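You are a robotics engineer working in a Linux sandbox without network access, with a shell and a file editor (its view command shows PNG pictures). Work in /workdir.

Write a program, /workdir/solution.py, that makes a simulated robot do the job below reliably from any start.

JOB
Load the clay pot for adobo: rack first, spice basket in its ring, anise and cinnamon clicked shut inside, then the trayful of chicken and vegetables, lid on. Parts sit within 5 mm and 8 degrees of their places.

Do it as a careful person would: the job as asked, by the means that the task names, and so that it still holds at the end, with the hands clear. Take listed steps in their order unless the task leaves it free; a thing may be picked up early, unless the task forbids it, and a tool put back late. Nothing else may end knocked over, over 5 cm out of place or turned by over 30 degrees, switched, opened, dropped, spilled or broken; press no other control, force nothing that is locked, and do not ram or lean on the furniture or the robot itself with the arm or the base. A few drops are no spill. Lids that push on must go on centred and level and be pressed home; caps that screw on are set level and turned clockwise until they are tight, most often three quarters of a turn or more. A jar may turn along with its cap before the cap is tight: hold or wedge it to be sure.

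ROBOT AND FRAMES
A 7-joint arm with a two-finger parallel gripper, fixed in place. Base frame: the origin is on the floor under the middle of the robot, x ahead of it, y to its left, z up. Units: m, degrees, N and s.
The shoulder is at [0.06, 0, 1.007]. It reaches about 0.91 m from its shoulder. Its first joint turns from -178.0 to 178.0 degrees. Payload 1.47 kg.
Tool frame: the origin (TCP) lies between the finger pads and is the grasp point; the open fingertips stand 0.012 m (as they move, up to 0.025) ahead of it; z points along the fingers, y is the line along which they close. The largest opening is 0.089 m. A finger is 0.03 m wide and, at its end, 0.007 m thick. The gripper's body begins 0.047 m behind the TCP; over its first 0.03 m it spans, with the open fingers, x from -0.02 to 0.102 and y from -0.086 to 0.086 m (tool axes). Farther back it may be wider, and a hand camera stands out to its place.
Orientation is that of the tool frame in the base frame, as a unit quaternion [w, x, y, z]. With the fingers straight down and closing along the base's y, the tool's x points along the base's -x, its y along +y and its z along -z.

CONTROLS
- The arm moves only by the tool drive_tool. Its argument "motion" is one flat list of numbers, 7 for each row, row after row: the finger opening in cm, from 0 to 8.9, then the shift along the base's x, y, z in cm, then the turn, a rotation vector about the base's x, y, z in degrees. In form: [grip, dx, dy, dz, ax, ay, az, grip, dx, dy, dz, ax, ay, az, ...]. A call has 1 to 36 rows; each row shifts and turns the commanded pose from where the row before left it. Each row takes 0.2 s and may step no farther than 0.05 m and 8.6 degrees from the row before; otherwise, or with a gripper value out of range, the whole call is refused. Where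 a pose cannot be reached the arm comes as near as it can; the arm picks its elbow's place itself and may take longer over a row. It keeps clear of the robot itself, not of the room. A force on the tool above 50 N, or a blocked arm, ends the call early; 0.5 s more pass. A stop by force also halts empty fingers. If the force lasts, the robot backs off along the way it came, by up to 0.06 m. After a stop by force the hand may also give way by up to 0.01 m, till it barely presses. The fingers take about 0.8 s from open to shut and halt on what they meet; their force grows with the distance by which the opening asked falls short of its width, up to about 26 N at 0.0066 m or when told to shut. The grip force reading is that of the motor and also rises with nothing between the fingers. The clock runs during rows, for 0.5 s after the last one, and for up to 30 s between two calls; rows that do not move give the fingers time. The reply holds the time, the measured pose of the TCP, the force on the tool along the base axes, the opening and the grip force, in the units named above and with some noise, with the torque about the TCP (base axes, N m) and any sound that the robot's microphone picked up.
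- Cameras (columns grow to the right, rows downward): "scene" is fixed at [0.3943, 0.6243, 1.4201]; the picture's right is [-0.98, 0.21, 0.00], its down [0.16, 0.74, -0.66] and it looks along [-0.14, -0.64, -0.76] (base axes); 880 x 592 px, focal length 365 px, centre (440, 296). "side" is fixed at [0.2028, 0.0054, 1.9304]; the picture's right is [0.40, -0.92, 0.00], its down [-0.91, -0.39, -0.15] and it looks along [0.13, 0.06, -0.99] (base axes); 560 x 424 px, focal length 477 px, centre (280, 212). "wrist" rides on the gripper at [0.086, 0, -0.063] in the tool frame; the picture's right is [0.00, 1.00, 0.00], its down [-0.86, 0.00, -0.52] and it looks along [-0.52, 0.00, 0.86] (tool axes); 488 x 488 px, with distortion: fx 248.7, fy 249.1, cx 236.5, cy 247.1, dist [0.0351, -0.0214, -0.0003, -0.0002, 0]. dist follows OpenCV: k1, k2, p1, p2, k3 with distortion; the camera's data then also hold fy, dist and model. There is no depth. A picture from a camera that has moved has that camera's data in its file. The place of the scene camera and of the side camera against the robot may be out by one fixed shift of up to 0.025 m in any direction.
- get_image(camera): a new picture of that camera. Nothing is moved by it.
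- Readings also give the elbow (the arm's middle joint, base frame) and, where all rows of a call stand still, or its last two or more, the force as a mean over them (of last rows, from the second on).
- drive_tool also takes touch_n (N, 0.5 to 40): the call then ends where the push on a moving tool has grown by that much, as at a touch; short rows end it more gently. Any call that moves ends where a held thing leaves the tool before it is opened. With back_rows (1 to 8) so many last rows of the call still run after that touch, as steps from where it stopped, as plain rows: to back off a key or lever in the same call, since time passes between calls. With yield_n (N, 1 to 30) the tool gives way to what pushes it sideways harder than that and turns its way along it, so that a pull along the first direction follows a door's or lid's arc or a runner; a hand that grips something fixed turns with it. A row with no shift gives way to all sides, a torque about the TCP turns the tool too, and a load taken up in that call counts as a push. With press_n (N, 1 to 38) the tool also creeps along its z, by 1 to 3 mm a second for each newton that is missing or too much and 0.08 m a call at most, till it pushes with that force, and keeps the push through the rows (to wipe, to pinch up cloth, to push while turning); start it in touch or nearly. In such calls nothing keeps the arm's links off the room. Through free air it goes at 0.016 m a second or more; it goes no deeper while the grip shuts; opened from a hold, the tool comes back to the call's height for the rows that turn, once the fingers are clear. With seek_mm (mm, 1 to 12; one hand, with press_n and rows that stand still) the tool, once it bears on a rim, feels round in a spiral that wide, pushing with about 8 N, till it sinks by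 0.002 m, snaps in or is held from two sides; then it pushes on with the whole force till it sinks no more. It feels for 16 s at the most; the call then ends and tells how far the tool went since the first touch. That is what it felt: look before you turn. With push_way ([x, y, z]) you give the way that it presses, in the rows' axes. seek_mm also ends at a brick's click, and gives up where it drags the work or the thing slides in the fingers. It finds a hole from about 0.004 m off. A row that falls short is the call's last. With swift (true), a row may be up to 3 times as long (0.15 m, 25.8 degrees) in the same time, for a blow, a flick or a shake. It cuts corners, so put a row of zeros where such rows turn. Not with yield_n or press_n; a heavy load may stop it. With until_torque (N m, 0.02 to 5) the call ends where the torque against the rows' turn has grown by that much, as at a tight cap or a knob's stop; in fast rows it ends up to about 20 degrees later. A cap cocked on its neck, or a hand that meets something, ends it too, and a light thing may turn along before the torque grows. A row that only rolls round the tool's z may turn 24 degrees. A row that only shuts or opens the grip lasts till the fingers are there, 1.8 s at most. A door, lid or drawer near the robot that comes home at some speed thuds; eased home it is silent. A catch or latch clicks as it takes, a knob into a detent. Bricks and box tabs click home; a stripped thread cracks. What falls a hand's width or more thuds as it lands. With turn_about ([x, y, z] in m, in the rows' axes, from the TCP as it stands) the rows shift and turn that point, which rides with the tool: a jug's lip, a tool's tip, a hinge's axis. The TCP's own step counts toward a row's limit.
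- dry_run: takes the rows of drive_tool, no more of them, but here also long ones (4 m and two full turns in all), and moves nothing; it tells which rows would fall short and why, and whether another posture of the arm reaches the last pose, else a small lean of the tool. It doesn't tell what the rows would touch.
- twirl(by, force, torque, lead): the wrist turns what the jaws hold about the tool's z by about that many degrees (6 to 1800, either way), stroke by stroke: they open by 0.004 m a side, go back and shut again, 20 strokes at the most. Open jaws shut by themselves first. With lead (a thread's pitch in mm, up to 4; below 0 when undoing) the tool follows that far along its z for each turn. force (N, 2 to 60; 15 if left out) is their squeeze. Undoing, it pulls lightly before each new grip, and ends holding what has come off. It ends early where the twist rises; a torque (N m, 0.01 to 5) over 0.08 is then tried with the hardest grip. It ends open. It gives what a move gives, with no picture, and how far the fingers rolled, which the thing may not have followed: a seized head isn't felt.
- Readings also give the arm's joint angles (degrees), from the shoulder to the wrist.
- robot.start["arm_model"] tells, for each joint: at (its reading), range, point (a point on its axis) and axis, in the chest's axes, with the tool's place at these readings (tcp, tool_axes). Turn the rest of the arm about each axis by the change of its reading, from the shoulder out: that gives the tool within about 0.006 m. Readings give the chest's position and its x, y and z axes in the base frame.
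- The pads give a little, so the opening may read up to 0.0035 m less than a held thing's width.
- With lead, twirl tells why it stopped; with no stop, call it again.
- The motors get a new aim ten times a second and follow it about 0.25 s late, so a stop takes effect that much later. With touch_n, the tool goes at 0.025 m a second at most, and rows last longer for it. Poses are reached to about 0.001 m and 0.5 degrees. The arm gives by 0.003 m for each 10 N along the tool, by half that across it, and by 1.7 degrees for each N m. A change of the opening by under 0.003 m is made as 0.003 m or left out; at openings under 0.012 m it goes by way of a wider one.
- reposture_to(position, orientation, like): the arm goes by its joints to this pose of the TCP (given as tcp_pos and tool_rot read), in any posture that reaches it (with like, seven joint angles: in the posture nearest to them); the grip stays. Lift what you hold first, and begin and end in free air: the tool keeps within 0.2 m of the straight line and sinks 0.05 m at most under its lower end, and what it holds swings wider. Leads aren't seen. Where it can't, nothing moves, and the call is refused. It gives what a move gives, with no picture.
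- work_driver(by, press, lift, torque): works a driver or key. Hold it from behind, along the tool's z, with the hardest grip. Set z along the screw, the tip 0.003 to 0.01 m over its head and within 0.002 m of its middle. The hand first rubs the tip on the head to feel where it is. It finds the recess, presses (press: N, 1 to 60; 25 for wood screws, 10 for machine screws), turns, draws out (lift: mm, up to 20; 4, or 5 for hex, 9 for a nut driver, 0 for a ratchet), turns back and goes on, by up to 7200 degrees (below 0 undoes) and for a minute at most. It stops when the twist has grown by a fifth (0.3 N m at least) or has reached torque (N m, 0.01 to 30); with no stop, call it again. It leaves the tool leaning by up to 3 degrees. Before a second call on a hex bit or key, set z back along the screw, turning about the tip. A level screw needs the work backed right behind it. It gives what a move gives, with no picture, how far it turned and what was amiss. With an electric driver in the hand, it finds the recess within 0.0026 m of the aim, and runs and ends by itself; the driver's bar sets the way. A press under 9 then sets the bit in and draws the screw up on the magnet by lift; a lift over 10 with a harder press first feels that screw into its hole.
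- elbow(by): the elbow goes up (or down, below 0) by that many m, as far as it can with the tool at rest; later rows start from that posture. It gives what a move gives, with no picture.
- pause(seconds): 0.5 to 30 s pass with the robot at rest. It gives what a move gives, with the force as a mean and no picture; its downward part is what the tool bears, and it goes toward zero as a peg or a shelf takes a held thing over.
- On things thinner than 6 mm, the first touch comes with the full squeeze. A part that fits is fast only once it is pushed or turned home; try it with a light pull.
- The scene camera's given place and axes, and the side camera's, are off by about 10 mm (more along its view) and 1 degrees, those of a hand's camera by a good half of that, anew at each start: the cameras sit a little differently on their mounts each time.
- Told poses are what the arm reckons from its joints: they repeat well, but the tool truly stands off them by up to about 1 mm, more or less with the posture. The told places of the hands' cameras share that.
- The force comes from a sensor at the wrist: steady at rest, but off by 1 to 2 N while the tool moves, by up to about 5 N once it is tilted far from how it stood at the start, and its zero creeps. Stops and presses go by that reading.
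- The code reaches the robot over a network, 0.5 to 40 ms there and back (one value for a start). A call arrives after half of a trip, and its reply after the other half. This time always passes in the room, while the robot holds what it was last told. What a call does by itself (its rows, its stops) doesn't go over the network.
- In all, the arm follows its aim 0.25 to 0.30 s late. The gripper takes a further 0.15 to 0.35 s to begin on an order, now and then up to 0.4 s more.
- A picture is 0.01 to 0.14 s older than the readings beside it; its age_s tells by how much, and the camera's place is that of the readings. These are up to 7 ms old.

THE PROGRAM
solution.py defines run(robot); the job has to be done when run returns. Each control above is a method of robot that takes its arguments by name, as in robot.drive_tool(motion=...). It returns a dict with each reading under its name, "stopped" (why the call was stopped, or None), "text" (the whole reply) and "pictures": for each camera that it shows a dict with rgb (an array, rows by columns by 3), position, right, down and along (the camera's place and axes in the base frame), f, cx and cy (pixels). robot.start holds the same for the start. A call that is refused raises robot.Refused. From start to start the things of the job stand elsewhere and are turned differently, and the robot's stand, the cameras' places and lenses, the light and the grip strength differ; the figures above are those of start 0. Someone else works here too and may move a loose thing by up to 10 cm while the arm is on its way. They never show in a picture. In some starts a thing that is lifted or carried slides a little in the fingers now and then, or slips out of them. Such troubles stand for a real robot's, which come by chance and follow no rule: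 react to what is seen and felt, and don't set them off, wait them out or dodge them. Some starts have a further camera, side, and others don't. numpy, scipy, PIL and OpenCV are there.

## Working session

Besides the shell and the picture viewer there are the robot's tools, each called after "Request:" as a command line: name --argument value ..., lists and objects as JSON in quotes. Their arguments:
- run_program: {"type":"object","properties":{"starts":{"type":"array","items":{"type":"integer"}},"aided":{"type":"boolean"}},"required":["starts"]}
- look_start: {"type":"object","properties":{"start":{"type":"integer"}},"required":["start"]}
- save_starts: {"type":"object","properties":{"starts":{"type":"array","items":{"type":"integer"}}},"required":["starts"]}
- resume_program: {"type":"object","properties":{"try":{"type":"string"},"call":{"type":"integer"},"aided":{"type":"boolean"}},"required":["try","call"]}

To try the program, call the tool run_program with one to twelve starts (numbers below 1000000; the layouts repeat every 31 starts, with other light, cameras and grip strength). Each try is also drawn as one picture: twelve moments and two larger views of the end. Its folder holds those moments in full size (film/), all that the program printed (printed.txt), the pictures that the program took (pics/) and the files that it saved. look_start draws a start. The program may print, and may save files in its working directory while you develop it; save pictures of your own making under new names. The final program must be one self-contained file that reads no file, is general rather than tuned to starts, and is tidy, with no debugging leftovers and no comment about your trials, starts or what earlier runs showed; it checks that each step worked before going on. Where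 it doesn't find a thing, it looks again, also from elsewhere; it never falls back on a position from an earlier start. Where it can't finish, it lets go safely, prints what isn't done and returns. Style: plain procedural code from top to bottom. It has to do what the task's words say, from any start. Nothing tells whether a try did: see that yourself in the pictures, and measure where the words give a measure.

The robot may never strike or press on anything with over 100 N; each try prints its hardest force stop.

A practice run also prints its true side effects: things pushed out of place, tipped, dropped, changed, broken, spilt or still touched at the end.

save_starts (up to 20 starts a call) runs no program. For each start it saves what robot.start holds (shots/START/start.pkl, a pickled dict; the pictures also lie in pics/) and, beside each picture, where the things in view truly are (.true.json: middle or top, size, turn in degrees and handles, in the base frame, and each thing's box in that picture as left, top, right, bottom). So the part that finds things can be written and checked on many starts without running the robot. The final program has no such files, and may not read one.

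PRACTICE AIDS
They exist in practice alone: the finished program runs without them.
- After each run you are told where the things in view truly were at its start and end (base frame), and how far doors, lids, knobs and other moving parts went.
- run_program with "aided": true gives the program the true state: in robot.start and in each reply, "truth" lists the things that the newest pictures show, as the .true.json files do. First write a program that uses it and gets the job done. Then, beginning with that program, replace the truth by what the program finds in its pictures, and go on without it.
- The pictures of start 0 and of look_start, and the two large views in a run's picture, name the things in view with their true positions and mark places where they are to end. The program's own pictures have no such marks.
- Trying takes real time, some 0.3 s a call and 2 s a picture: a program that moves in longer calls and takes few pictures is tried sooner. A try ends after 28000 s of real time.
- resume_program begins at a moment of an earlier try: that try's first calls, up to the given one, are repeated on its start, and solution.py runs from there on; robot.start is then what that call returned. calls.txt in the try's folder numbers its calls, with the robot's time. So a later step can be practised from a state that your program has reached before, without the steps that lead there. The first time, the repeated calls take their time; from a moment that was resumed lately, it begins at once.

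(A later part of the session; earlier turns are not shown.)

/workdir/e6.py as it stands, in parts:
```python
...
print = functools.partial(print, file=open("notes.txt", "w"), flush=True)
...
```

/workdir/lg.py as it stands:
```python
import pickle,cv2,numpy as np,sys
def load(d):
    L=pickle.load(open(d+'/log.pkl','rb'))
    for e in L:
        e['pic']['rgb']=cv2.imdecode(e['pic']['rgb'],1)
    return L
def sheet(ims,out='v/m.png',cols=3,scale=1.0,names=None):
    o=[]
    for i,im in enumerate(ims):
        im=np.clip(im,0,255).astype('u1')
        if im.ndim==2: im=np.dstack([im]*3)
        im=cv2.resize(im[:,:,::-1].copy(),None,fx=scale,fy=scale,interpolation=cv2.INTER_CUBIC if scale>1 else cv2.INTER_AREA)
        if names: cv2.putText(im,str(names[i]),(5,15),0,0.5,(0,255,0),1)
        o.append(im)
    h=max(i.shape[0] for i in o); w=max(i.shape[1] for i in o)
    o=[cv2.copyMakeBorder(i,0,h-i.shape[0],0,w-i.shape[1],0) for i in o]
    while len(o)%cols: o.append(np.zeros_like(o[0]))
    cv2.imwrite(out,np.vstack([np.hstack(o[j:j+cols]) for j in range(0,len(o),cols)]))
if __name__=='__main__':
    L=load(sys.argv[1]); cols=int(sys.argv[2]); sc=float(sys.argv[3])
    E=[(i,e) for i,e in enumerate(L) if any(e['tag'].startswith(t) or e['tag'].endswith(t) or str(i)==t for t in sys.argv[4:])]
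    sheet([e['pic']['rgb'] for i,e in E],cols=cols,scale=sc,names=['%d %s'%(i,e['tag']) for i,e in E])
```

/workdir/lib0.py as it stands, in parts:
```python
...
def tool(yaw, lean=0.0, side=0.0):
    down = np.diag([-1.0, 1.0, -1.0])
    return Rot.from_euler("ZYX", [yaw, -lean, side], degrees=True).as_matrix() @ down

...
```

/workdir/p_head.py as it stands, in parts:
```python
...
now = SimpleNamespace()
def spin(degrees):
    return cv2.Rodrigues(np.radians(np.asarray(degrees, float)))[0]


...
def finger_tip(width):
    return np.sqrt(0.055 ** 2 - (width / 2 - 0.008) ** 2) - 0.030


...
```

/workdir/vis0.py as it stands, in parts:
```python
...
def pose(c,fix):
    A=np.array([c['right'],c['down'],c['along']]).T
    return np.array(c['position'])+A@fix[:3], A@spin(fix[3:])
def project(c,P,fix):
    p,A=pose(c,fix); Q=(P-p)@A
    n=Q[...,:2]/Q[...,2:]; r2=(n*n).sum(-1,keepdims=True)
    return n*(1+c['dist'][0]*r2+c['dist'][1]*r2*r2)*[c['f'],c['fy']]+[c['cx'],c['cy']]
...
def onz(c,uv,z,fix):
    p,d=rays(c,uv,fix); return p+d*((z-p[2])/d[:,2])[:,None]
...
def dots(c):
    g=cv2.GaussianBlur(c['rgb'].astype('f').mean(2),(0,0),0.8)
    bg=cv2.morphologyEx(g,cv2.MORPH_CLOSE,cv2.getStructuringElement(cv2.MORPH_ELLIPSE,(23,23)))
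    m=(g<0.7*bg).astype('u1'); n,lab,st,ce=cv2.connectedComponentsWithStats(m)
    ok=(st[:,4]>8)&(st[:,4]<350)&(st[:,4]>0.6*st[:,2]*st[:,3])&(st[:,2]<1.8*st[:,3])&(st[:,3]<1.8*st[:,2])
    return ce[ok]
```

```bash
cd /workdir; for s in 1 2 3 4 6 7 8 16; do echo == $s; grep -E "MOVED|LOST|heard" runs/011_start$s/notes.txt | grep -v "^t:" | cut -c1-170 | head -8; done; tail -12 runs/011_start4/notes.txt | cut -c1-200; grep -A12 "PICK anise" runs/011_start6/notes.txt | head -14 | cut -c1-200
```

```text
== 1
   heard snap
MOVED set ginger red onion half [0.384, 0.072, 0.767] -20.0 -> [0.38, 0.071, 0.767] -21.0 0 t 379.7
== 2
   heard snap
== 3
   heard snap
MOVED set ginger red onion half [0.393, 0.071, 0.767] -27.0 -> [0.389, 0.071, 0.767] -29.0 0 t 378.6
== 4
== 6
LOST at pick anise t: 124.2 {'name': 'large star anise', 'centre': [0.586, 0.424, 0.748], 'size': [0.028, 0.028, 0.009], 'yaw': -80.0, 'tilt': 0, 'foot_top_z': [0.744, 0.
LOST at pick anise t: 147.0 {'name': 'large star anise', 'centre': [0.587, 0.425, 0.748], 'size': [0.028, 0.028, 0.009], 'yaw': -80.0, 'tilt': 0, 'foot_top_z': [0.744, 0.
LOST at pick anise t: 169.0 {'name': 'large star anise', 'centre': [0.588, 0.426, 0.748], 'size': [0.028, 0.028, 0.009], 'yaw': -80.0, 'tilt': 0, 'foot_top_z': [0.744, 0.
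LOST at pick anise t: 191.6 {'name': 'large star anise', 'centre': [0.59, 0.427, 0.748], 'size': [0.028, 0.028, 0.009], 'yaw': -81.0, 'tilt': 0, 'foot_top_z': [0.744, 0.7
LOST at pick anise t: 215.1 {'name': 'large star anise', 'centre': [0.591, 0.427, 0.748], 'size': [0.028, 0.028, 0.009], 'yaw': -81.0, 'tilt': 0, 'foot_top_z': [0.744, 0.
LOST at pick anise t: 237.8 {'name': 'large star anise', 'centre': [0.592, 0.429, 0.748], 'size': [0.028, 0.028, 0.009], 'yaw': -81.0, 'tilt': 0, 'foot_top_z': [0.744, 0.
== 7
   heard snap
MOVED set shiitake plump drumstick [0.354, -0.072, 0.774] -62.0 -> [0.356, -0.068, 0.773] -123.0 86 t 315.4
MOVED set ginger red onion half [0.397, -0.019, 0.767] -16.0 -> [0.392, -0.02, 0.767] -17.0 0 t 375.3
== 8
MOVED near rack braising rack [0.647, -0.524, 0.753] 88.0 -> [0.603, -0.594, 0.753] 88.0 0 t 44.5
   heard snap
LOST at pick shiitake t: 321.2 {'name': 'large shiitake cap', 'centre': [0.316, 0.338, 0.875], 'size': [0.043, 0.041, 0.021], 'yaw': -90.0, 'tilt': 0, 'foot_top_z': [0.86
   heard thud
MOVED set ginger red onion half [0.381, -0.033, 0.767] -33.0 -> [0.377, -0.034, 0.767] -33.0 0 t 406.6
== 16
   heard snap
MOVED close shiitake plump drumstick [0.409, 0.234, 0.773] -79.0 -> [0.406, 0.239, 0.773] -81.0 86 t 315.1
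MOVED done shiitake plump drumstick [0.404, 0.241, 0.774] -1.0 -> [0.401, 0.245, 0.773] -86.0 86 t 320.6
MOVED set ginger red onion half [0.4, 0.303, 0.767] -155.0 -> [0.397, 0.3, 0.767] -156.0 0 t 378.2
PICK cinnamon [0.634, 0.331, 0.749] -46.0 90 cost 0.3 44 0 [0.026 0.336 0.028]
   move [ 0.4082 -0.139   0.9   ] 28 0 off [ 0.7  0.6 -0.3] F [-0.09, 0.25, 0.08] w 0.0328 [  9. -15. -30. 142. -10.  51. -42.] 133.7 
   move [ 0.4089 -0.1384  0.92  ] 28 0 off [-0.1  0.3  0.5] F [-0.27, 0.32, 0.22] w 0.0328 [  9. -17. -29. 140. -10.  55. -42.] 134.8 
   grip 0.03 0.0296 [0.1, 0.1, -0.3]
   swing [0.451 0.331 0.92 ] 44 0 [ 36.  10.   4. 112.  -1.  58.  -3.] None
   move [0.451 0.331 0.92 ] 44 0 off [-0.8  1.8 -0.6] F [-0.06, 0.19, -0.03] w 0.0296 [ 40.  11.   0. 112.  -0.  58.  -4.] 140.4 
   move [0.634 0.331 0.87 ] 44 0 off [-0.7  0.9 -0.5] F [0.28, 0.33, 0.17] w 0.0296 [ 31.  44.  -2.  69.   1.  67. -15.] 142.9 
   move [0.634 0.331 0.81 ] 44 0 off [ 0.9 -0.6 -0.1] F [0.29, 0.27, -0.11] w 0.0296 [ 31.  48.  -1.  73.   1.  59. -15.] 144.3 
   move [0.634 0.331 0.77 ] 44 0 off [-0.4  0.2  7.9] F [-0.1, 0.3, 0.3] w 0.0296 [ 31.  50.  -1.  74.   1.  56. -15.] 146.5 stopped in row 2: the force on the tool changed by as much as was asked; th
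   grip 0.012 0.0115 [0.2, 0.9, 2.5]
   grip 0.0085 0.008 [0.1, 0.5, 2.6]
   grip 0.005 0.0 [-0.7, -0.1, 1.6]
PICK anise [0.587, 0.421, 0.748] -80.0 0 cost 0.0 39 0 [0.067 0.301 0.017]
   move [ 0.4133 -0.0274  0.9   ] 46 0 off [ 0.2 -0.1 -0.5] F [-0.1, 0.0, -0.07] w 0.072 [  5. -18.  -9. 146.  -3.  50. -48.] 97.5 
   move [ 0.4135 -0.0275  0.92  ] 46 0 off [0.  0.1 0.3] F [-0.2, 0.1, 0.09] w 0.072 [  5. -20.  -9. 144.  -3.  55. -47.] 98.6 
   grip 0.037 0.0369 [0.0, 0.1, -0.1]
   swing [0.451 0.421 0.92 ] 39 0 [45. 22.  2. 96. -1. 62.  9.] None
   move [0.451 0.421 0.92 ] 39 0 off [-0.3  1.1 -0.1] F [-0.02, 0.11, -0.08] w 0.0369 [45. 22.  2. 96. -1. 62.  9.] 104.9 
   move [0.587  0.421  0.8698] 39 0 off [ 0.3 -0.5  0.5] F [0.39, 0.24, -0.01] w 0.0369 [38. 47.  1. 64. -1. 69.  0.] 106.9 
   move [0.587  0.421  0.8098] 39 0 off [ 0.   0.1 -0.3] F [0.24, 0.04, -0.4] w 0.0369 [38. 51.  1. 67. -1. 62.  0.] 108.5 
   move [0.587  0.421  0.7698] 39 0 off [0.6 0.7 7.9] F [-0.1, 0.0, 0.5] w 0.0369 [38. 54.  1. 68. -1. 58.  0.] 110.8 stopped in row 3: the force on the tool changed by as much as was asked; the comma
   grip 0.023 0.0228 [0.3, 0.0, 0.8]
   grip 0.0198 0.018 [-0.1, 0.1, 0.4]
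   grip 0.015 0.0141 [0.1, 0.1, 0.2]
   grip 0.011099999999999999 0.0108 [0.1, 0.2, 0.1]
--
```

```bash
cd /workdir; grep -B8 -A8 "LOST" runs/011_start8/notes.txt | cut -c1-260; python3 - <<'EOF'
import lg
R=['runs/008_start0']+['runs/009_start%d'%s for s in (5,20)]+['runs/011_start%d'%s for s in (1,2,3,4,6,7,8,16)]
ims=[];nm=[]
for r in R[1:]:
    L=lg.load(r); ims.append(L[0]['pic']['rgb']); nm.append(r[5:])
ims+= [lg.load(R[3])[i]['pic']['rgb'] for i in (1,2)]; nm+=['1','2']
lg.sheet(ims,cols=4,scale=0.85,names=nm)
print({k:v for k,v in L[0]['pic'].items() if k!='rgb'})
EOF
```

```text
   move [0.317  0.337  0.8094] 52 0 off [-1.2  0.7  0.1] F [0.09, 0.27, -0.46] w 0.0604 [ 44.   7.   9. 138.  -2.  35.   2.] 313.7 
   move [0.317  0.337  0.7694] 52 0 off [ 0.7 -0.2  0.2] F [-0.18, 0.1, 0.05] w 0.0604 [ 44.  13.   8. 138.  -4.  29.   3.] 316.2 
   grip 0.039 0.0484 [0.0, 0.0, -0.2]
      in hand [-1. -1. 15.] 0 -142
   move [0.317  0.337  0.7994] 52 0 off [-0.4 -0.2 -0.6] F [-0.38, -0.34, 0.05] w 0.04 [ 44.   8.   9. 138.  -2.  33.   2.] 319.5 
      in hand [-1. -1. 15.] 0 -142
   move [0.317 0.337 0.89 ] 52 0 off [0.  0.5 0.5] F [-0.2, -0.05, -0.03] w 0.04 [ 43.  -3.  10. 134.   0.  49.   0.] 321.2 
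      in hand [-0. -1. 15.] 0 -142
LOST at pick shiitake t: 321.2 {'name': 'large shiitake cap', 'centre': [0.316, 0.338, 0.875], 'size': [0.043, 0.041, 0.021], 'yaw': -90.0, 'tilt': 0, 'foot_top_z': [0.864, 0.886]}
   heard thud
   grip 0.06 0.0595 [-0.1, 0.1, 0.0]
   move [0.317  0.337  0.8694] 52 0 off [-0.4 -0.2  0.5] F [-0.16, 0.06, -0.46] w 0.0595 [ 43.  -1.  10. 135.   0.  45.   0.] 323.9 
{'name': 'large shiitake cap', 'centre': [0.326, 0.333, 0.755], 'size': [0.043, 0.041, 0.021], 'yaw': -83.0, 'tilt': 0, 'foot_top_z': [0.744, 0.765]}
PICK shiitake [0.326, 0.333, 0.755] -83.0 0 cost 0.0 51 0 [0.182 0.25  0.009]
   grip 0.06 0.0595 [-0.1, -0.1, -0.2]
   move [0.326  0.333  0.8694] 51 0 off [ 0.4 -0.6 -1.1] F [0.01, -0.08, -0.21] w 0.0595 [ 42.  -0.   9. 135.  -0.  45.   0.] 326.5 
   move [0.326  0.333  0.8094] 51 0 off [-0.2  0.6  0.4] F [0.1, 0.24, -0.5] w 0.0595 [ 42.   7.   9. 137.  -2.  36.   1.] 327.9 
{'position': array([0.3478, 0.4115, 1.2281]), 'right': array([ 8.206e-01, -5.715e-01, -6.000e-04]), 'down': array([-0.5715, -0.8206,  0.0035]), 'along': array([-0.0024, -0.0025, -1.    ]), 'f': 248.7, 'cx': 236.5, 'cy': 247.1, 'fy': 249.1, 'dist': array([ 0.0351, -0.0214, -0.0003, -0.0002,  0.    ]), 'model': 'radial', 'age_s': 0.047}
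```

View /workdir/v/m.png

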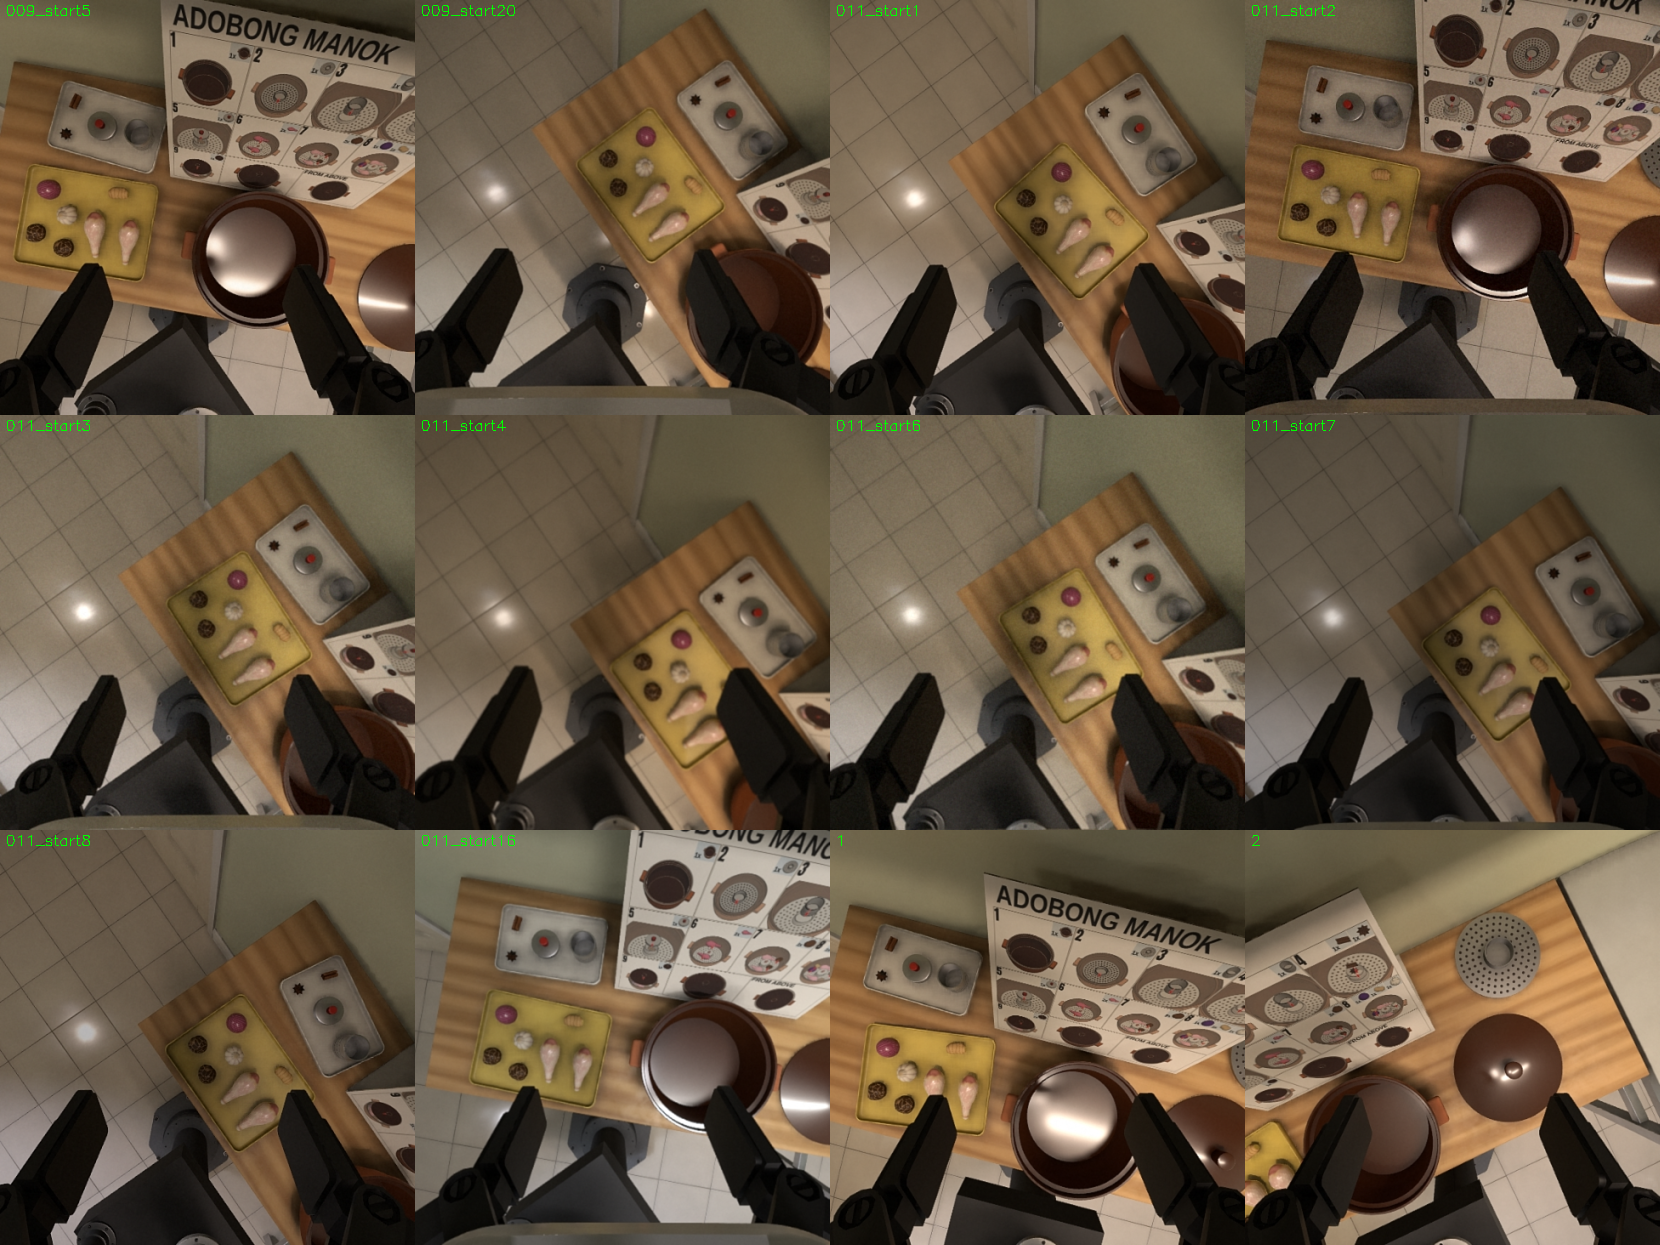

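```bash
cd /workdir; cat > cal.py <<'EOF'
import lg,cv2,numpy as np,itertools,time,pickle
from scipy.optimize import least_squares
from vis0 import spin,pose,project,rays,onz,dots
R=['runs/009_start%d'%s for s in (5,20)]+['runs/011_start%d'%s for s in (1,2,3,4,6,7,8,16)]
def sight(c,uv):
    K=np.array([[c['f'],0,c['cx']],[0,c['fy'],c['cy']],[0,0,1.]])
    n=cv2.undistortPoints(np.array(uv,float).reshape(-1,1,2),K,np.array(c['dist'],float)).reshape(-1,2)
    n=np.c_[n,np.ones(len(n))]; return n/np.linalg.norm(n,axis=1)[:,None]
def calibrate(pics,verbose=False):
    sift=cv2.SIFT_create(contrastThreshold=0.02,enable_precise_upscale=True); F=[]
    for c in pics:
        k,d=sift.detectAndCompute(cv2.cvtColor(c['rgb'],cv2.COLOR_RGB2GRAY),None)
        F.append((sight(c,[p.pt for p in k]),d))
    pairs=[]
    for a,b in itertools.combinations(range(len(pics)),2):
        m=[x for x,y in cv2.BFMatcher().knnMatch(F[a][1],F[b][1],k=2) if x.distance<0.75*y.distance]
        if m: pairs.append((a,b,F[a][0][[x.queryIdx for x in m]],F[b][0][[x.trainIdx for x in m]]))
    def miss(fix):
        P=[pose(c,fix) for c in pics]; out=[]
        for a,b,u,v in pairs:
            u=u@P[a][1].T; v=v@P[b][1].T; t=P[b][0]-P[a][0]
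            out.append((np.cross(u,v)@t)/np.sqrt((np.cross(t,u)**2).sum(1)+(np.cross(t,v)**2).sum(1)))
        return np.concatenate(out)*250
    fix=np.zeros(6); prior=np.array([.006]*3+[.8]*3)
    for sc in (4,1.5,0.5):
        s=least_squares(lambda f:np.r_[miss(f),0.3*f/prior],fix,loss='cauchy',f_scale=sc,x_scale=prior); fix=s.x
    r=miss(fix)
    if verbose: print('  n',len(r),'in',(abs(r)<1).sum(),'rms',r[abs(r)<1].std().round(2),'sd',(np.sqrt(np.diag(np.linalg.inv(s.jac.T@s.jac)))*0.4*[1e3,1e3,1e3,1,1,1]).round(2))
    return fix
def rack_fit(c,ctr,z,fix):
    P=onz(c,dots(c),z,fix)[:,:2]
    P=P[np.linalg.norm(P-ctr,axis=1)<0.092]
    def res(q):
        r=np.linalg.norm(P-q[:2],axis=1)*q[2]
        return np.min(np.abs(r[:,None]-[.042,.056,.07,.084]),1)
    s=least_squares(res,np.r_[ctr,1],loss='cauchy',f_scale=0.001,x_scale=[.001,.001,.01])
    return s.x,len(P)
if __name__=='__main__':
    FX={}
    for r in R:
        L=lg.load(r); t=time.time()
        fix=calibrate([e['pic'] for e in L if e['tag'] in('survey','calib')],True); FX[r]=fix
        print(r,(fix*[1e3,1e3,1e3,1,1,1]).round(2),'%.1fs'%(time.time()-t))
        for e in L:
            if e['tag'] in('near rack','done rack','done basket','done cap'):
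                T=[t for t in e['truth'] if t['name']=='braising rack']
                if not T: continue
                T=T[0]; z=T['foot_top_z'][0]+0.007
                q,n=rack_fit(e['pic'],np.array(T['centre'][:2]),z,fix)
                print('     %-12s'%e['tag'],n,(1e3*(q[:2]-T['centre'][:2])).round(1),'dz %.1f'%(1e3*(1-q[2])*(e['pic']['position'][2]-z)))
    pickle.dump(FX,open('fx.pkl','wb'))
EOF
python3 cal.py
```

```text
  n 1325 in 266 rms 0.38 sd [0.11 0.31 0.49 0.05 0.02 0.05]
runs/009_start5 [ 0.79 -1.02  0.59 -0.13  0.33 -0.26] 1.0s
     near rack    96 [-1.7  0.1] dz 2.0
     done rack    108 [-1.  -0.3] dz 1.9
     done basket  103 [ 0.1 -0.8] dz 1.9
     done cap     90 [-0.7 -1.2] dz 2.1
  n 1770 in 319 rms 0.36 sd [0.11 0.18 0.35 0.04 0.02 0.04]
runs/009_start20 [ 4.84  6.14 -3.56  0.22  0.68 -0.56] 1.1s
     near rack    101 [-1.   2.8] dz 0.1
     done rack    103 [-3.1  1.8] dz 0.2
     done basket  102 [-2.6 -0.4] dz 0.4
     done cap     81 [-2.8 -0.3] dz 0.2
  n 1220 in 201 rms 0.34 sd [0.14 0.25 0.53 0.05 0.03 0.05]
runs/011_start1 [-2.58 -2.25  1.79  0.04 -0.54  0.57] 1.7s
     near rack    97 [ 0.6 -0.9] dz -1.7
     done rack    103 [ 0.3 -0.7] dz -1.9
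     done basket  101 [ 0.5 -0.4] dz -1.3
     done cap     90 [ 1.3 -0.5] dz -1.4
  n 1451 in 273 rms 0.38 sd [0.08 0.34 0.34 0.05 0.02 0.04]
runs/011_start2 [-0.54  3.56 -2.01 -0.52  0.06  0.48] 0.9s
     near rack    98 [-1.1  0.9] dz 0.9
     done rack    104 [-1.4  1. ] dz 0.5
     done basket  102 [-0.7 -0.1] dz 0.8
     done cap     80 [-1.  -0.5] dz 0.7
  n 1851 in 358 rms 0.36 sd [0.12 0.26 0.37 0.04 0.02 0.04]
runs/011_start3 [-1.2  -1.97 -5.78 -0.01 -0.05  0.16] 1.0s
     near rack    99 [-0.4 -0.5] dz -0.4
     done rack    103 [ 0.  -0.4] dz -0.7
     done basket  102 [ 0.5 -0.1] dz -0.7
     done cap     93 [ 0.  -0.2] dz -0.7
  n 849 in 169 rms 0.35 sd [0.1  0.49 0.54 0.09 0.02 0.05]
runs/011_start4 [-6.42  3.32  6.11 -0.49 -0.05 -0.53] 0.8s
     near rack    100 [ 0.5 -0.8] dz -0.8
     done rack    103 [ 1.1 -1.2] dz -0.9
     done basket  103 [ 0.9 -0.4] dz -0.8
  n 1569 in 315 rms 0.36 sd [0.19 0.33 0.48 0.05 0.03 0.04]
runs/011_start6 [ 1.28  0.83 -0.82  0.46  0.4  -0.47] 1.0s
     near rack    102 [-1.6 -1.9] dz -0.4
     done rack    104 [ 0.  -0.6] dz -0.7
     done basket  102 [0.3 0.3] dz -0.7
  n 1358 in 288 rms 0.28 sd [0.18 0.26 0.39 0.04 0.03 0.05]
runs/011_start7 [-2.1  -3.56 -5.37 -0.56 -0.1  -0.03] 1.2s
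     near rack    100 [-0.8 -0.7] dz -1.2
     done rack    103 [-1.  -0.2] dz -1.1
     done basket  103 [-1.  -0.9] dz -1.0
     done cap     92 [-0.2 -1.5] dz -0.8
  n 691 in 111 rms 0.31 sd [0.12 0.28 0.74 0.06 0.03 0.07]
runs/011_start8 [3.32 0.26 2.32 0.04 0.28 0.09] 0.8s
     near rack    89 [ 0.  -1.5] dz 0.7
     near rack    98 [ 0.3 -1.1] dz 0.2
     done rack    105 [ 0.8 -0.3] dz -0.4
     done basket  103 [0.1 0.7] dz -0.9
     done cap     94 [0.5 0.7] dz -0.8
  n 1964 in 478 rms 0.29 sd [0.15 0.29 0.32 0.03 0.02 0.03]
runs/011_start16 [-4.66 -0.28 -6.5  -0.11 -0.18  0.27] 0.9s
     near rack    90 [0.  0.9] dz 0.1
     done rack    100 [0.5 0.4] dz -0.1
     done basket  103 [0.2 0.2] dz 0.1
     done cap     90 [-0.1  0.2] dz 0.0
```

```bash
cd /workdir; cat > t1.py <<'EOF'
from cal import *
FX=pickle.load(open('fx.pkl','rb'))
ims=[];nm=[]
for r in R:
    L=lg.load(r); e=[e for e in L if e['tag']=='over basket'][0]; c=e['pic']
    w=e['width']; tip=np.sqrt(0.055**2-(w/2-0.008)**2)-0.03
    ys,xs=np.meshgrid(np.arange(-0.055,0.055,0.0002),np.arange(0.035,-0.005,-0.0002))
    P=np.dstack([xs,ys,np.full_like(xs,tip)])@e['axes'].T+e['tcp']
    im=cv2.remap(c['rgb'],project(c,P,FX[r]).astype('f'),None,cv2.INTER_CUBIC)
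    im=(255*(im/255.)**0.5).astype('u1')
    for y in (-w/2,w/2,-w/2-0.007,w/2+0.007): cv2.line(im,(int((y+0.055)/0.0002),0),(int((y+0.055)/0.0002),130),(0,255,0),1)
    cv2.line(im,(0,100),(550,100),(0,255,0),1)
    ims.append(im); nm.append(r[9:])
lg.sheet(ims,cols=3,names=nm)
EOF
python3 t1.py
```

```text
(no output)
```

View /workdir/v/m.png

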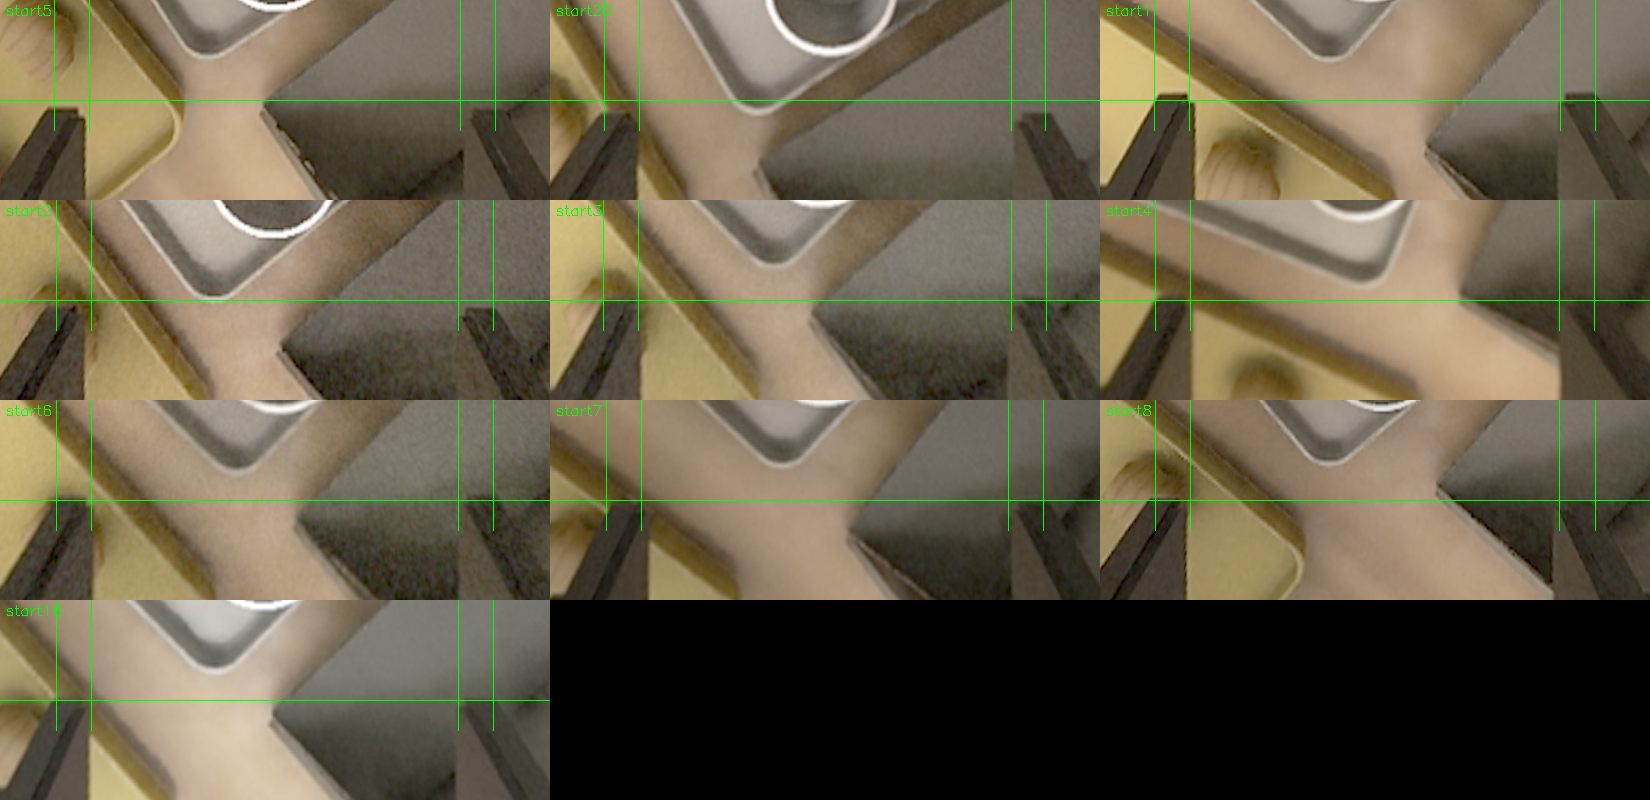

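```bash
cd /workdir; python3 - <<'EOF'
s=open('cal.py').read()
s=s.replace('def calibrate(pics,verbose=False):','''def tips(pics,fix,e):
    w=e['width']; tip=np.sqrt(0.055**2-(w/2-0.008)**2)-0.03
    P=np.array([[0.0147,s*(w/2+0.0035),tip] for s in(-1,1)])@e['axes'].T+e['tcp']
    M=np.max([cv2.GaussianBlur(c['rgb'].mean(2),(0,0),0.6) for c in pics],0)
    out=[]
    for u,v in project(e['pic'],P,fix).round().astype(int):
        p=M[v-14:v+14,u-18:u+18]
        lo,hi=np.percentile(p,5),np.median(p[:4])
        dark=np.clip((hi-p)/(hi-lo),0,1)
        row=np.argmax((dark>0.6).sum(1)>=7)
        cols=np.flatnonzero(dark[row+1]>0.6)
        out.append((u-18+cols.mean(),v-14+row+1.5-dark[row-2:row+2,cols].mean(1).sum()))
    return P,np.array(out)
def calibrate(pics,verbose=False,e=None,W=0):''')
s=s.replace("    r=miss(fix)\n","""    if W:
        P,uv=tips(pics,fix,e); print('   tip off',(uv-project(e['pic'],P,fix)).round(1).ravel())
        good=abs(miss(fix))<1.5
        s=least_squares(lambda f:np.r_[miss(f)[good],0.3*f/prior,W*(uv-project(e['pic'],P,f)).ravel()],fix,x_scale=prior); fix=s.x
        print('   tip off',(uv-project(e['pic'],P,fix)).round(1).ravel())
    r=miss(fix)
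""")
s=s.replace("('survey','calib')],True)","('survey','calib')],False,L[0],3)")
s=s.replace("('near rack','done rack','done basket','done cap')","('near rack','done rack','done basket')")
open('cal.py','w').write(s)
EOF
python3 cal.py
```

```text
   tip off [-4.4  2.2  3.3  3.3]
   tip off [-0.5 -0.6  0.1  0.3]
runs/009_start5 [ 0.79 -1.44  3.34 -0.12  0.36 -0.33] 1.2s
     near rack    96 [-0.5  0. ] dz -0.7
     done rack    108 [-0.  -0.4] dz -0.9
     done basket  103 [ 0.2 -0.7] dz -0.8
   tip off [-1.9  5.5  4.1  4.9]
   tip off [0.9 0.7 0.8 0.4]
runs/009_start20 [ 4.43  4.19 -0.87 -0.08  0.77 -0.51] 1.2s
     near rack    101 [-0.1  1.8] dz -2.4
     done rack    103 [-2.9  1.5] dz -2.4
     done basket  102 [-2.3 -0.1] dz -2.3
   tip off [ 1.3 -2.3  1.9 -2.9]
   tip off [ 0.4 -0.   0.7 -0.3]
runs/011_start1 [-3.13 -1.15  1.91  0.11 -0.47  0.63] 1.7s
     near rack    97 [0.1 0. ] dz -1.4
     done rack    103 [-0.2  0.1] dz -1.5
     done basket  101 [-0.3 -0.9] dz -1.0
   tip off [-6.1  1.3 -0.   2.3]
   tip off [-1.6 -0.4 -1.1  0.2]
runs/011_start2 [ 0.26  3.35  0.3  -0.47 -0.01  0.38] 0.9s
     near rack    98 [-0.1  0.5] dz -1.4
     done rack    104 [-0.8  0.5] dz -1.9
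     done basket  102 [-0.3  0.1] dz -1.5
   tip off [-2.1 -0.1  0.6 -0.5]
   tip off [-0.9 -0.  -0.2 -0.4]
runs/011_start3 [-1.04 -1.77 -4.88 -0.04 -0.07  0.2 ] 1.1s
     near rack    99 [-0.7 -0.4] dz -1.0
     done rack    103 [-0.4 -0.3] dz -1.3
     done basket  102 [ 0.3 -0.5] dz -1.3
   tip off [ 0.1 -1.2  2.2 -1.2]
   tip off [ 0.2 -0.1  0.3  0.1]
runs/011_start4 [-6.78  4.09  6.79 -0.37  0.   -0.48] 0.8s
     near rack    100 [ 0.4 -0.4] dz -1.4
     done rack    103 [ 1.1 -0.8] dz -1.6
     done basket  103 [ 0.4 -0.5] dz -1.3
   tip off [-1.8 -0.6  4.  -1.2]
   tip off [-0.1  0.   0.7 -0.4]
runs/011_start6 [ 0.84  1.52  1.23  0.42  0.47 -0.42] 1.0s
     near rack    102 [-2.  -1.2] dz -2.0
     done rack    104 [-0.7  0. ] dz -2.2
     done basket  102 [-0.6 -0.5] dz -2.1
   tip off [0.2 2.5 2.4 1.9]
   tip off [0.6 0.3 0.5 0.1]
runs/011_start7 [-2.48 -4.32 -4.25 -0.67 -0.04  0.06] 1.1s
     near rack    100 [-0.2 -0.9] dz -2.3
     done rack    103 [-0.7 -0.4] dz -2.2
     done basket  103 [-0.9 -0.7] dz -2.1
   tip off [-4.1 -0.2  0.1  0.7]
   tip off [-0.8 -0.3 -0.6  0. ]
runs/011_start8 [ 3.73  0.49  3.82  0.07  0.26 -0.05] 0.8s
     near rack    89 [ 0.4 -1.3] dz -0.9
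     near rack    98 [ 0.  -1.5] dz -1.3
     done rack    105 [ 0.4 -0.5] dz -1.9
     done basket  103 [-0.   0.2] dz -2.2
   tip off [-2.9 -0.5  1.8 -0. ]
   tip off [-0.6 -0.4  0.2  0. ]
runs/011_start16 [-4.33  0.2  -4.68 -0.09 -0.21  0.27] 0.9s
     near rack    90 [0.2 0.8] dz -1.7
     done rack    100 [0.5 0.2] dz -2.0
     done basket  103 [ 0.4 -0.5] dz -1.3
```

```bash
cd /workdir; sed -i 's/0.0147,s\*(w\/2+0.0035)/0.015,s*(w\/2+0.004)/' cal.py; python3 cal.py | grep -E "done basket" | tr '\n' ' '; python3 lg.py runs/011_start2 4 0.85 "lane basket" "over basket" "near basket" "high basket" "above basket" "close basket" "set basket" "done basket" "near cap" "high cap" "above cap" "close cap" "done cap" "close cinnamon" "done cinnamon" "close rack"
```

```text
     done basket  103 [ 0.1 -0.2] dz -0.1      done basket  102 [-2.1  0.3] dz -1.6      done basket  101 [ 0.  -0.5] dz -0.2      done basket  102 [-0.3  0.5] dz -0.7      done basket  102 [ 0.7 -0.1] dz -0.7      done basket  103 [ 0.8 -0.2] dz -0.5      done basket  102 [-0.3 -0.1] dz -1.4      done basket  103 [-0.4 -0.3] dz -1.5      done basket  103 [0.5 0.7] dz -1.5      done basket  103 [0.4 0. ] dz -0.6 
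```

View /workdir/v/m.png

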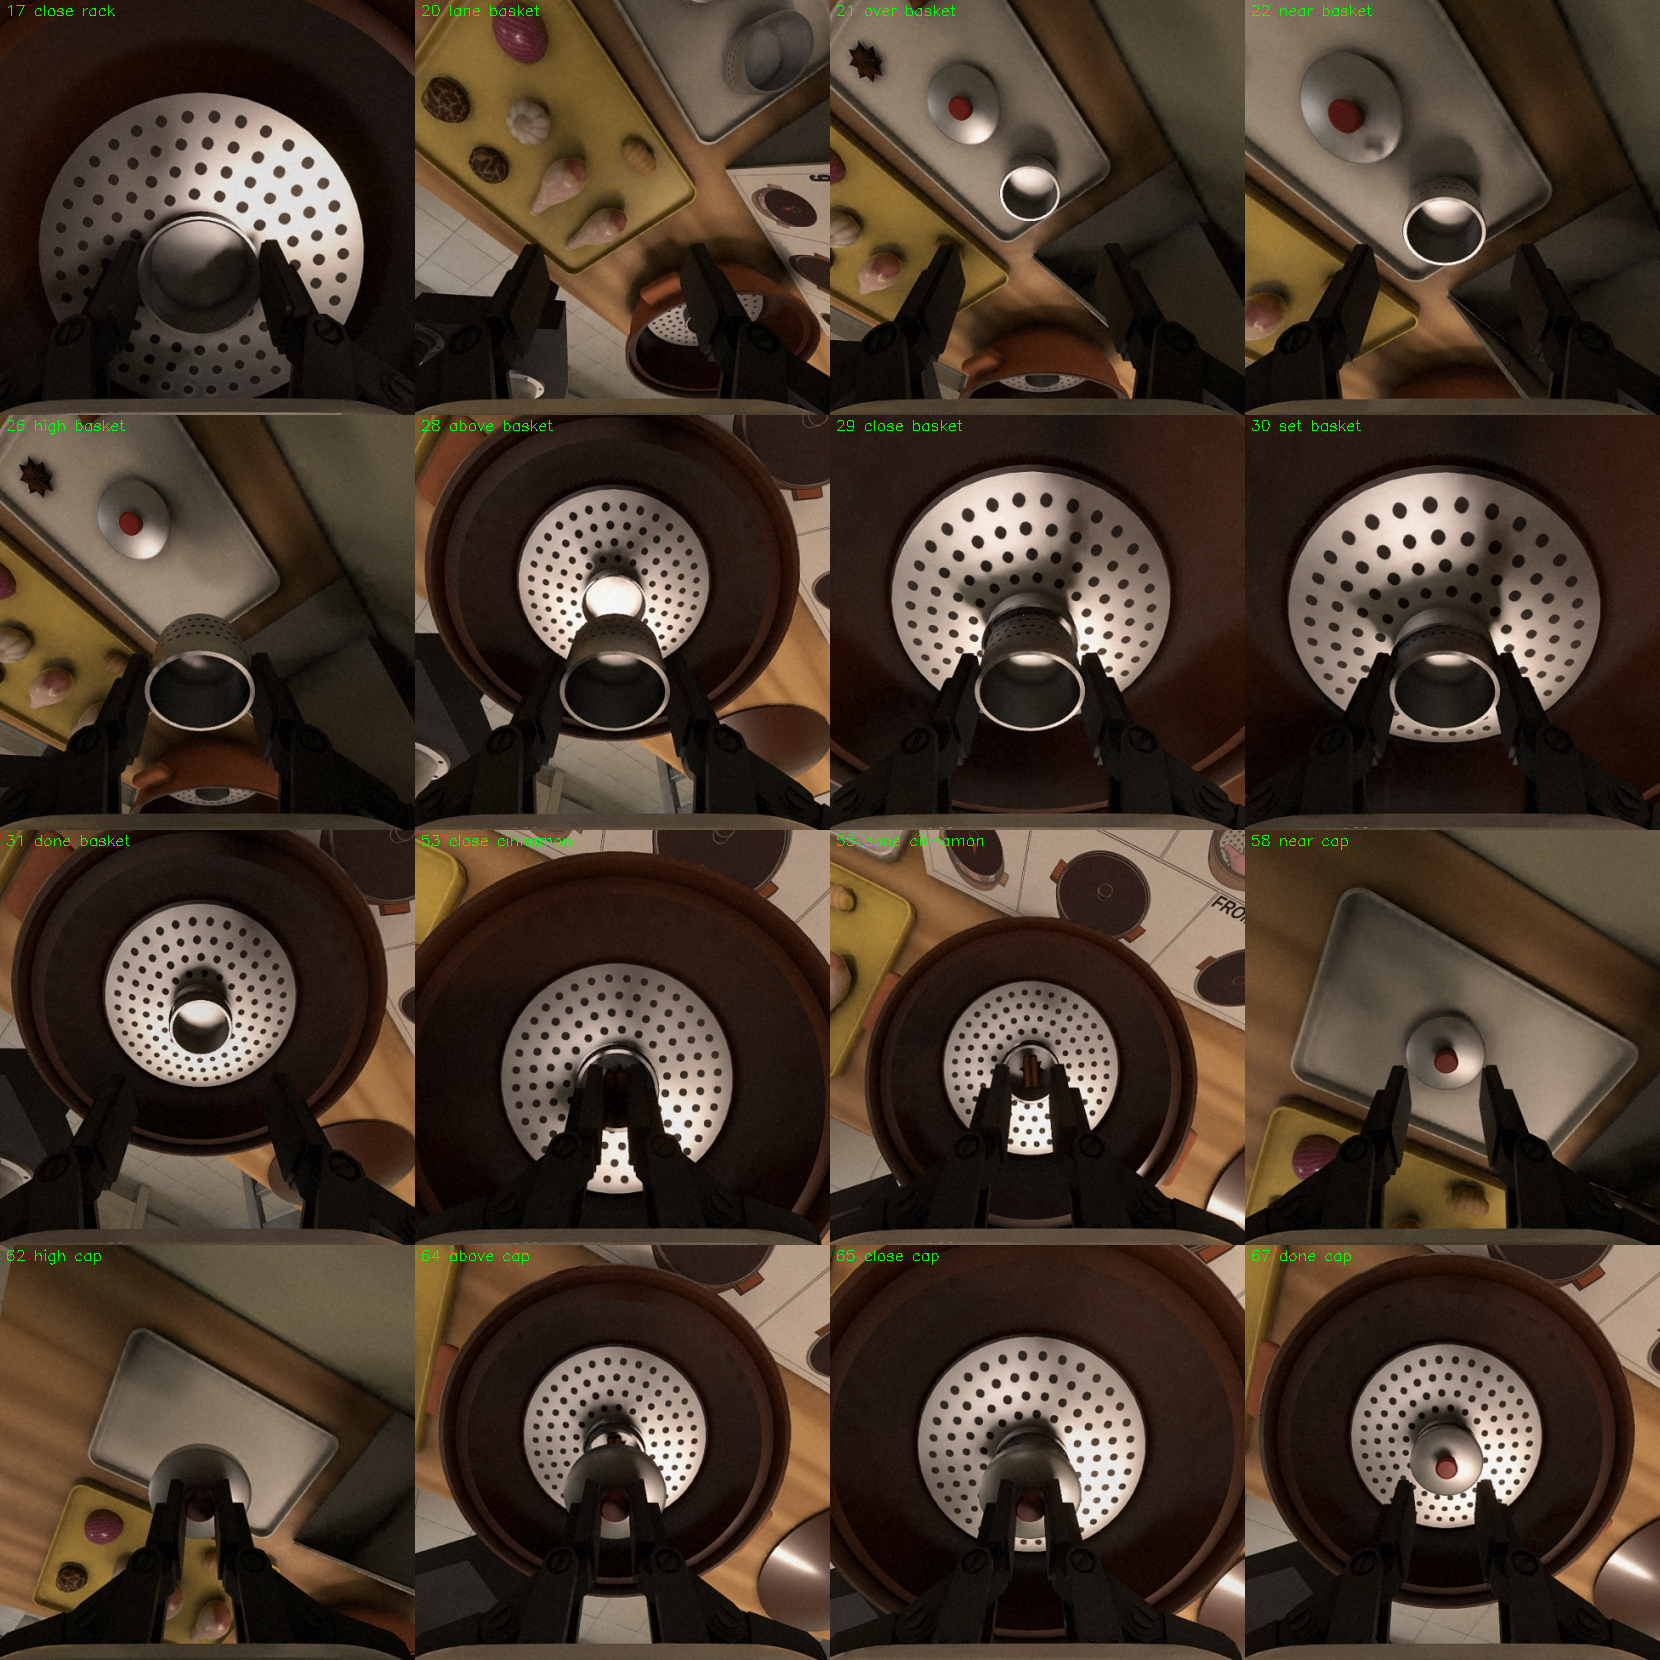

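```bash
cd /workdir; cat > p_see.py <<'EOF'


def camera_pose(view, mount):
    return view.position + view.axes @ mount[:3], view.axes @ spin(mount[3:])


def project(view, points, mount=None):
    position, axes = camera_pose(view, now.mount if mount is None else mount)
    seen = (points - position) @ axes
    flat = seen[..., :2] / np.maximum(seen[..., 2:], 1e-3)
    square = np.minimum((flat ** 2).sum(-1, keepdims=True), 2.5)
    return flat * (1 + view.dist[0] * square + view.dist[1] * square ** 2) * np.diag(view.lens)[:2] + view.lens[:2, 2]


def sight_lines(view, pixels):
    flat = cv2.undistortPoints(np.array(pixels, float).reshape(-1, 1, 2), view.lens, view.dist).reshape(-1, 2)
    lines = np.c_[flat, np.ones(len(flat))]
    return lines / np.linalg.norm(lines, axis=1, keepdims=True)


def on_level(view, pixels, height):
    position, axes = camera_pose(view, now.mount)
    lines = sight_lines(view, pixels) @ axes.T
    return (position + lines * (height - position[2]) / lines[:, 2:])[:, :2]


def unhidden(view):
    mask = np.ones(view.rgb.shape[:2], np.uint8)
    mask[-24:] = 0
    half, tip = view.width / 2, finger_tip(view.width)
    sections = [(0.016, half - 0.001, half + 0.009, tip + 0.001), (0.017, half - 0.001, half + 0.017, tip - 0.010),
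                (0.017, half - 0.003, half + 0.020, tip - 0.045), (0.022, 0, 0.06 + 0.4 * view.width, -0.055)]
    for side in (-1, 1):
        for pair in zip(sections, sections[1:]):
            corners = np.array([(way * x, side * y, z) for x, *ys, z in pair for y in ys for way in (-1, 1)])
            outline = project(view, view.tcp + corners @ view.tool.T)
            cv2.fillConvexPoly(mask, cv2.convexHull(outline.round().astype(np.int32)), 0)
    return mask


def top_view(view, centre, half, height, pixel):
    steps = np.arange(-round(half / pixel), round(half / pixel) + 1) * pixel
    x, y = np.meshgrid(centre[0] + steps, centre[1] + steps)
    pixels = project(view, np.dstack([x, y, np.full_like(x, height)])).astype(np.float32)
    image = cv2.remap(view.rgb.astype(np.float32), pixels, None, cv2.INTER_CUBIC, borderMode=cv2.BORDER_REPLICATE)
    return np.maximum(image, 0), cv2.remap(unhidden(view), pixels, None, cv2.INTER_NEAREST) > 0, np.dstack([x, y])


def circle_scores(view, centre, reach, radius, height, pixel):
    margin = round(radius / pixel) + 4
    image, seen, grid = top_view(view, centre, (round(reach / pixel) + margin) * pixel, height, pixel)
    grain = max(pixel, (view.position[2] - height) / view.lens[0, 0])
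    image = cv2.GaussianBlur(np.sqrt(image + 4), (0, 0), 0.8 * grain / pixel)
    dx, dy = (cv2.Sobel(image, cv2.CV_32F, *order) * grain / pixel / 8 for order in ((1, 0), (0, 1)))
    xx, yy, xy = (dx * dx).mean(2), (dy * dy).mean(2), (dx * dy).mean(2)
    weight = (seen / (xx + yy + EDGE ** 2)).astype(np.float32)
    u, v = np.meshgrid(*[np.arange(-margin, margin + 1, dtype=np.float32)] * 2)
    ring = np.exp(-0.5 * (np.hypot(u, v) - radius / pixel) ** 2 / 1.2 ** 2)
    ring /= ring.sum()
    turn = 2 * np.arctan2(v, u)
    score = cv2.filter2D((xx - yy) * weight, -1, ring * np.cos(turn)) + cv2.filter2D(2 * xy * weight, -1, ring * np.sin(turn))
    score /= np.maximum(cv2.filter2D(seen.astype(np.float32), -1, ring), 0.5)
    return score[margin:-margin, margin:-margin], grid[margin:-margin, margin:-margin]


def peak(score, grid):
    row, column = np.unravel_index(score.argmax(), score.shape)
    near = np.linalg.norm(grid - grid[row, column], axis=2) < 0.004
    weight = np.maximum(score - 0.85 * score.max(), 0) * near + 1e-12 * near
    return np.tensordot(weight, grid, 2) / weight.sum(), score.max()
EOF
cat > dev.py <<'EOF'
import lg,pickle,time,sys
exec(open('p_head.py').read()); exec(open('p_see.py').read())
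R=['runs/009_start%d'%s for s in (5,20)]+['runs/011_start%d'%s for s in (1,2,3,4,6,7,8,16)]
FX=pickle.load(open('fx.pkl','rb'))
EDGE=0.08
N = dict(rack="braising rack", basket="spice basket", anise="large star anise", cinnamon="thick cinnamon quill", cap="spice basket lid",
         drumstick="plump drumstick", shiitake="large shiitake cap", onion="red onion half", ginger="ginger chunk", garlic="small garlic head", lid="clay pot lid", pot="clay pot")
def mk(e):
    c=e['pic']
    return SimpleNamespace(rgb=c['rgb'],position=np.array(c['position']),axes=np.array([c['right'],c['down'],c['along']]).T,
      lens=np.array([[c['f'],0,c['cx']],[0,c['fy'],c['cy']],[0,0,1.]]),dist=np.array(c['dist'],float),tcp=e['tcp'],tool=e['axes'],width=e['width'],tag=e['tag'],truth=e['truth'])
_C={}
def views(r):
    if r not in _C: _C[r]=[mk(e) for e in lg.load(r)]
    now.mount=FX[r]; now.table=0.74
    return _C[r]
def tr(v,kind): return [t for t in v.truth if t['name']==N.get(kind,kind) and t['centre'][2]<1.3]
EOF
cat > t2.py <<'EOF'
from dev import *
ims=[]
for r,tags in ((R[3],['survey','close cinnamon','high cap','above basket']),(R[0],['near garlic','high lid','high rack','high drumstick'])):
    V=views(r)
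    for t in tags:
        v=[v for v in V if v.tag==t][0]
        im=(255*(v.rgb/255.)**0.6).astype('u1'); cs,_=cv2.findContours(1-unhidden(v),cv2.RETR_LIST,cv2.CHAIN_APPROX_NONE); cv2.drawContours(im,cs,-1,(0,255,0),1); ims.append(im)
lg.sheet(ims,cols=4,scale=0.8)
# radius / height profile of each round thing at its true place
import itertools
for kind,tags,rs,hs,px in (('pot',['calib','done rack'],np.arange(.096,.136,.001),np.arange(0.004,.09,.004),.001),('lid',['over lid','lane lid','near lid'],np.arange(.118,.128,.001),np.arange(0,.016,.002),.001),('lid',['over lid','near lid','high lid'],np.arange(.012,.022,.001),np.arange(0.036,.056,.002),.0005),
      ('basket',['over basket','near basket','high basket','done basket'],np.arange(.023,.031,.0005),np.arange(0.032,.044,.002),.0005),('cap',['over cap','near cap','high cap','done cap'],np.arange(.027,.034,.0005),np.arange(0.002,.014,.002),.0005),('cap',['over cap','near cap','high cap','done cap'],np.arange(.007,.011,.0005),np.arange(0.017,.027,.002),.0005)):
    S=np.zeros((len(hs),len(rs))); n=0
    for r in R[:4]:
        for v in views(r):
            if v.tag in tags and tr(v,kind):
                t=tr(v,kind)[0]; n+=1
                for i,h in enumerate(hs):
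                    for j,rad in enumerate(rs): S[i,j]+=circle_scores(v,t['centre'],0.001,rad,t['foot_top_z'][0]+h,px)[0].max()
    S/=n; from scipy.ndimage import maximum_filter
    print(kind,n,[(round(rs[j],4),round(hs[i],3),round(S[i,j],2)) for i,j in zip(*np.nonzero((maximum_filter(S,3)==S)&(S>0.25)))])
EOF
time python3 t2.py | sed 's/np.float64//g'
```

```text
Still running in the background as job /tmp/bash_jobs.1000/9681c388b433 (pid 2355).
```

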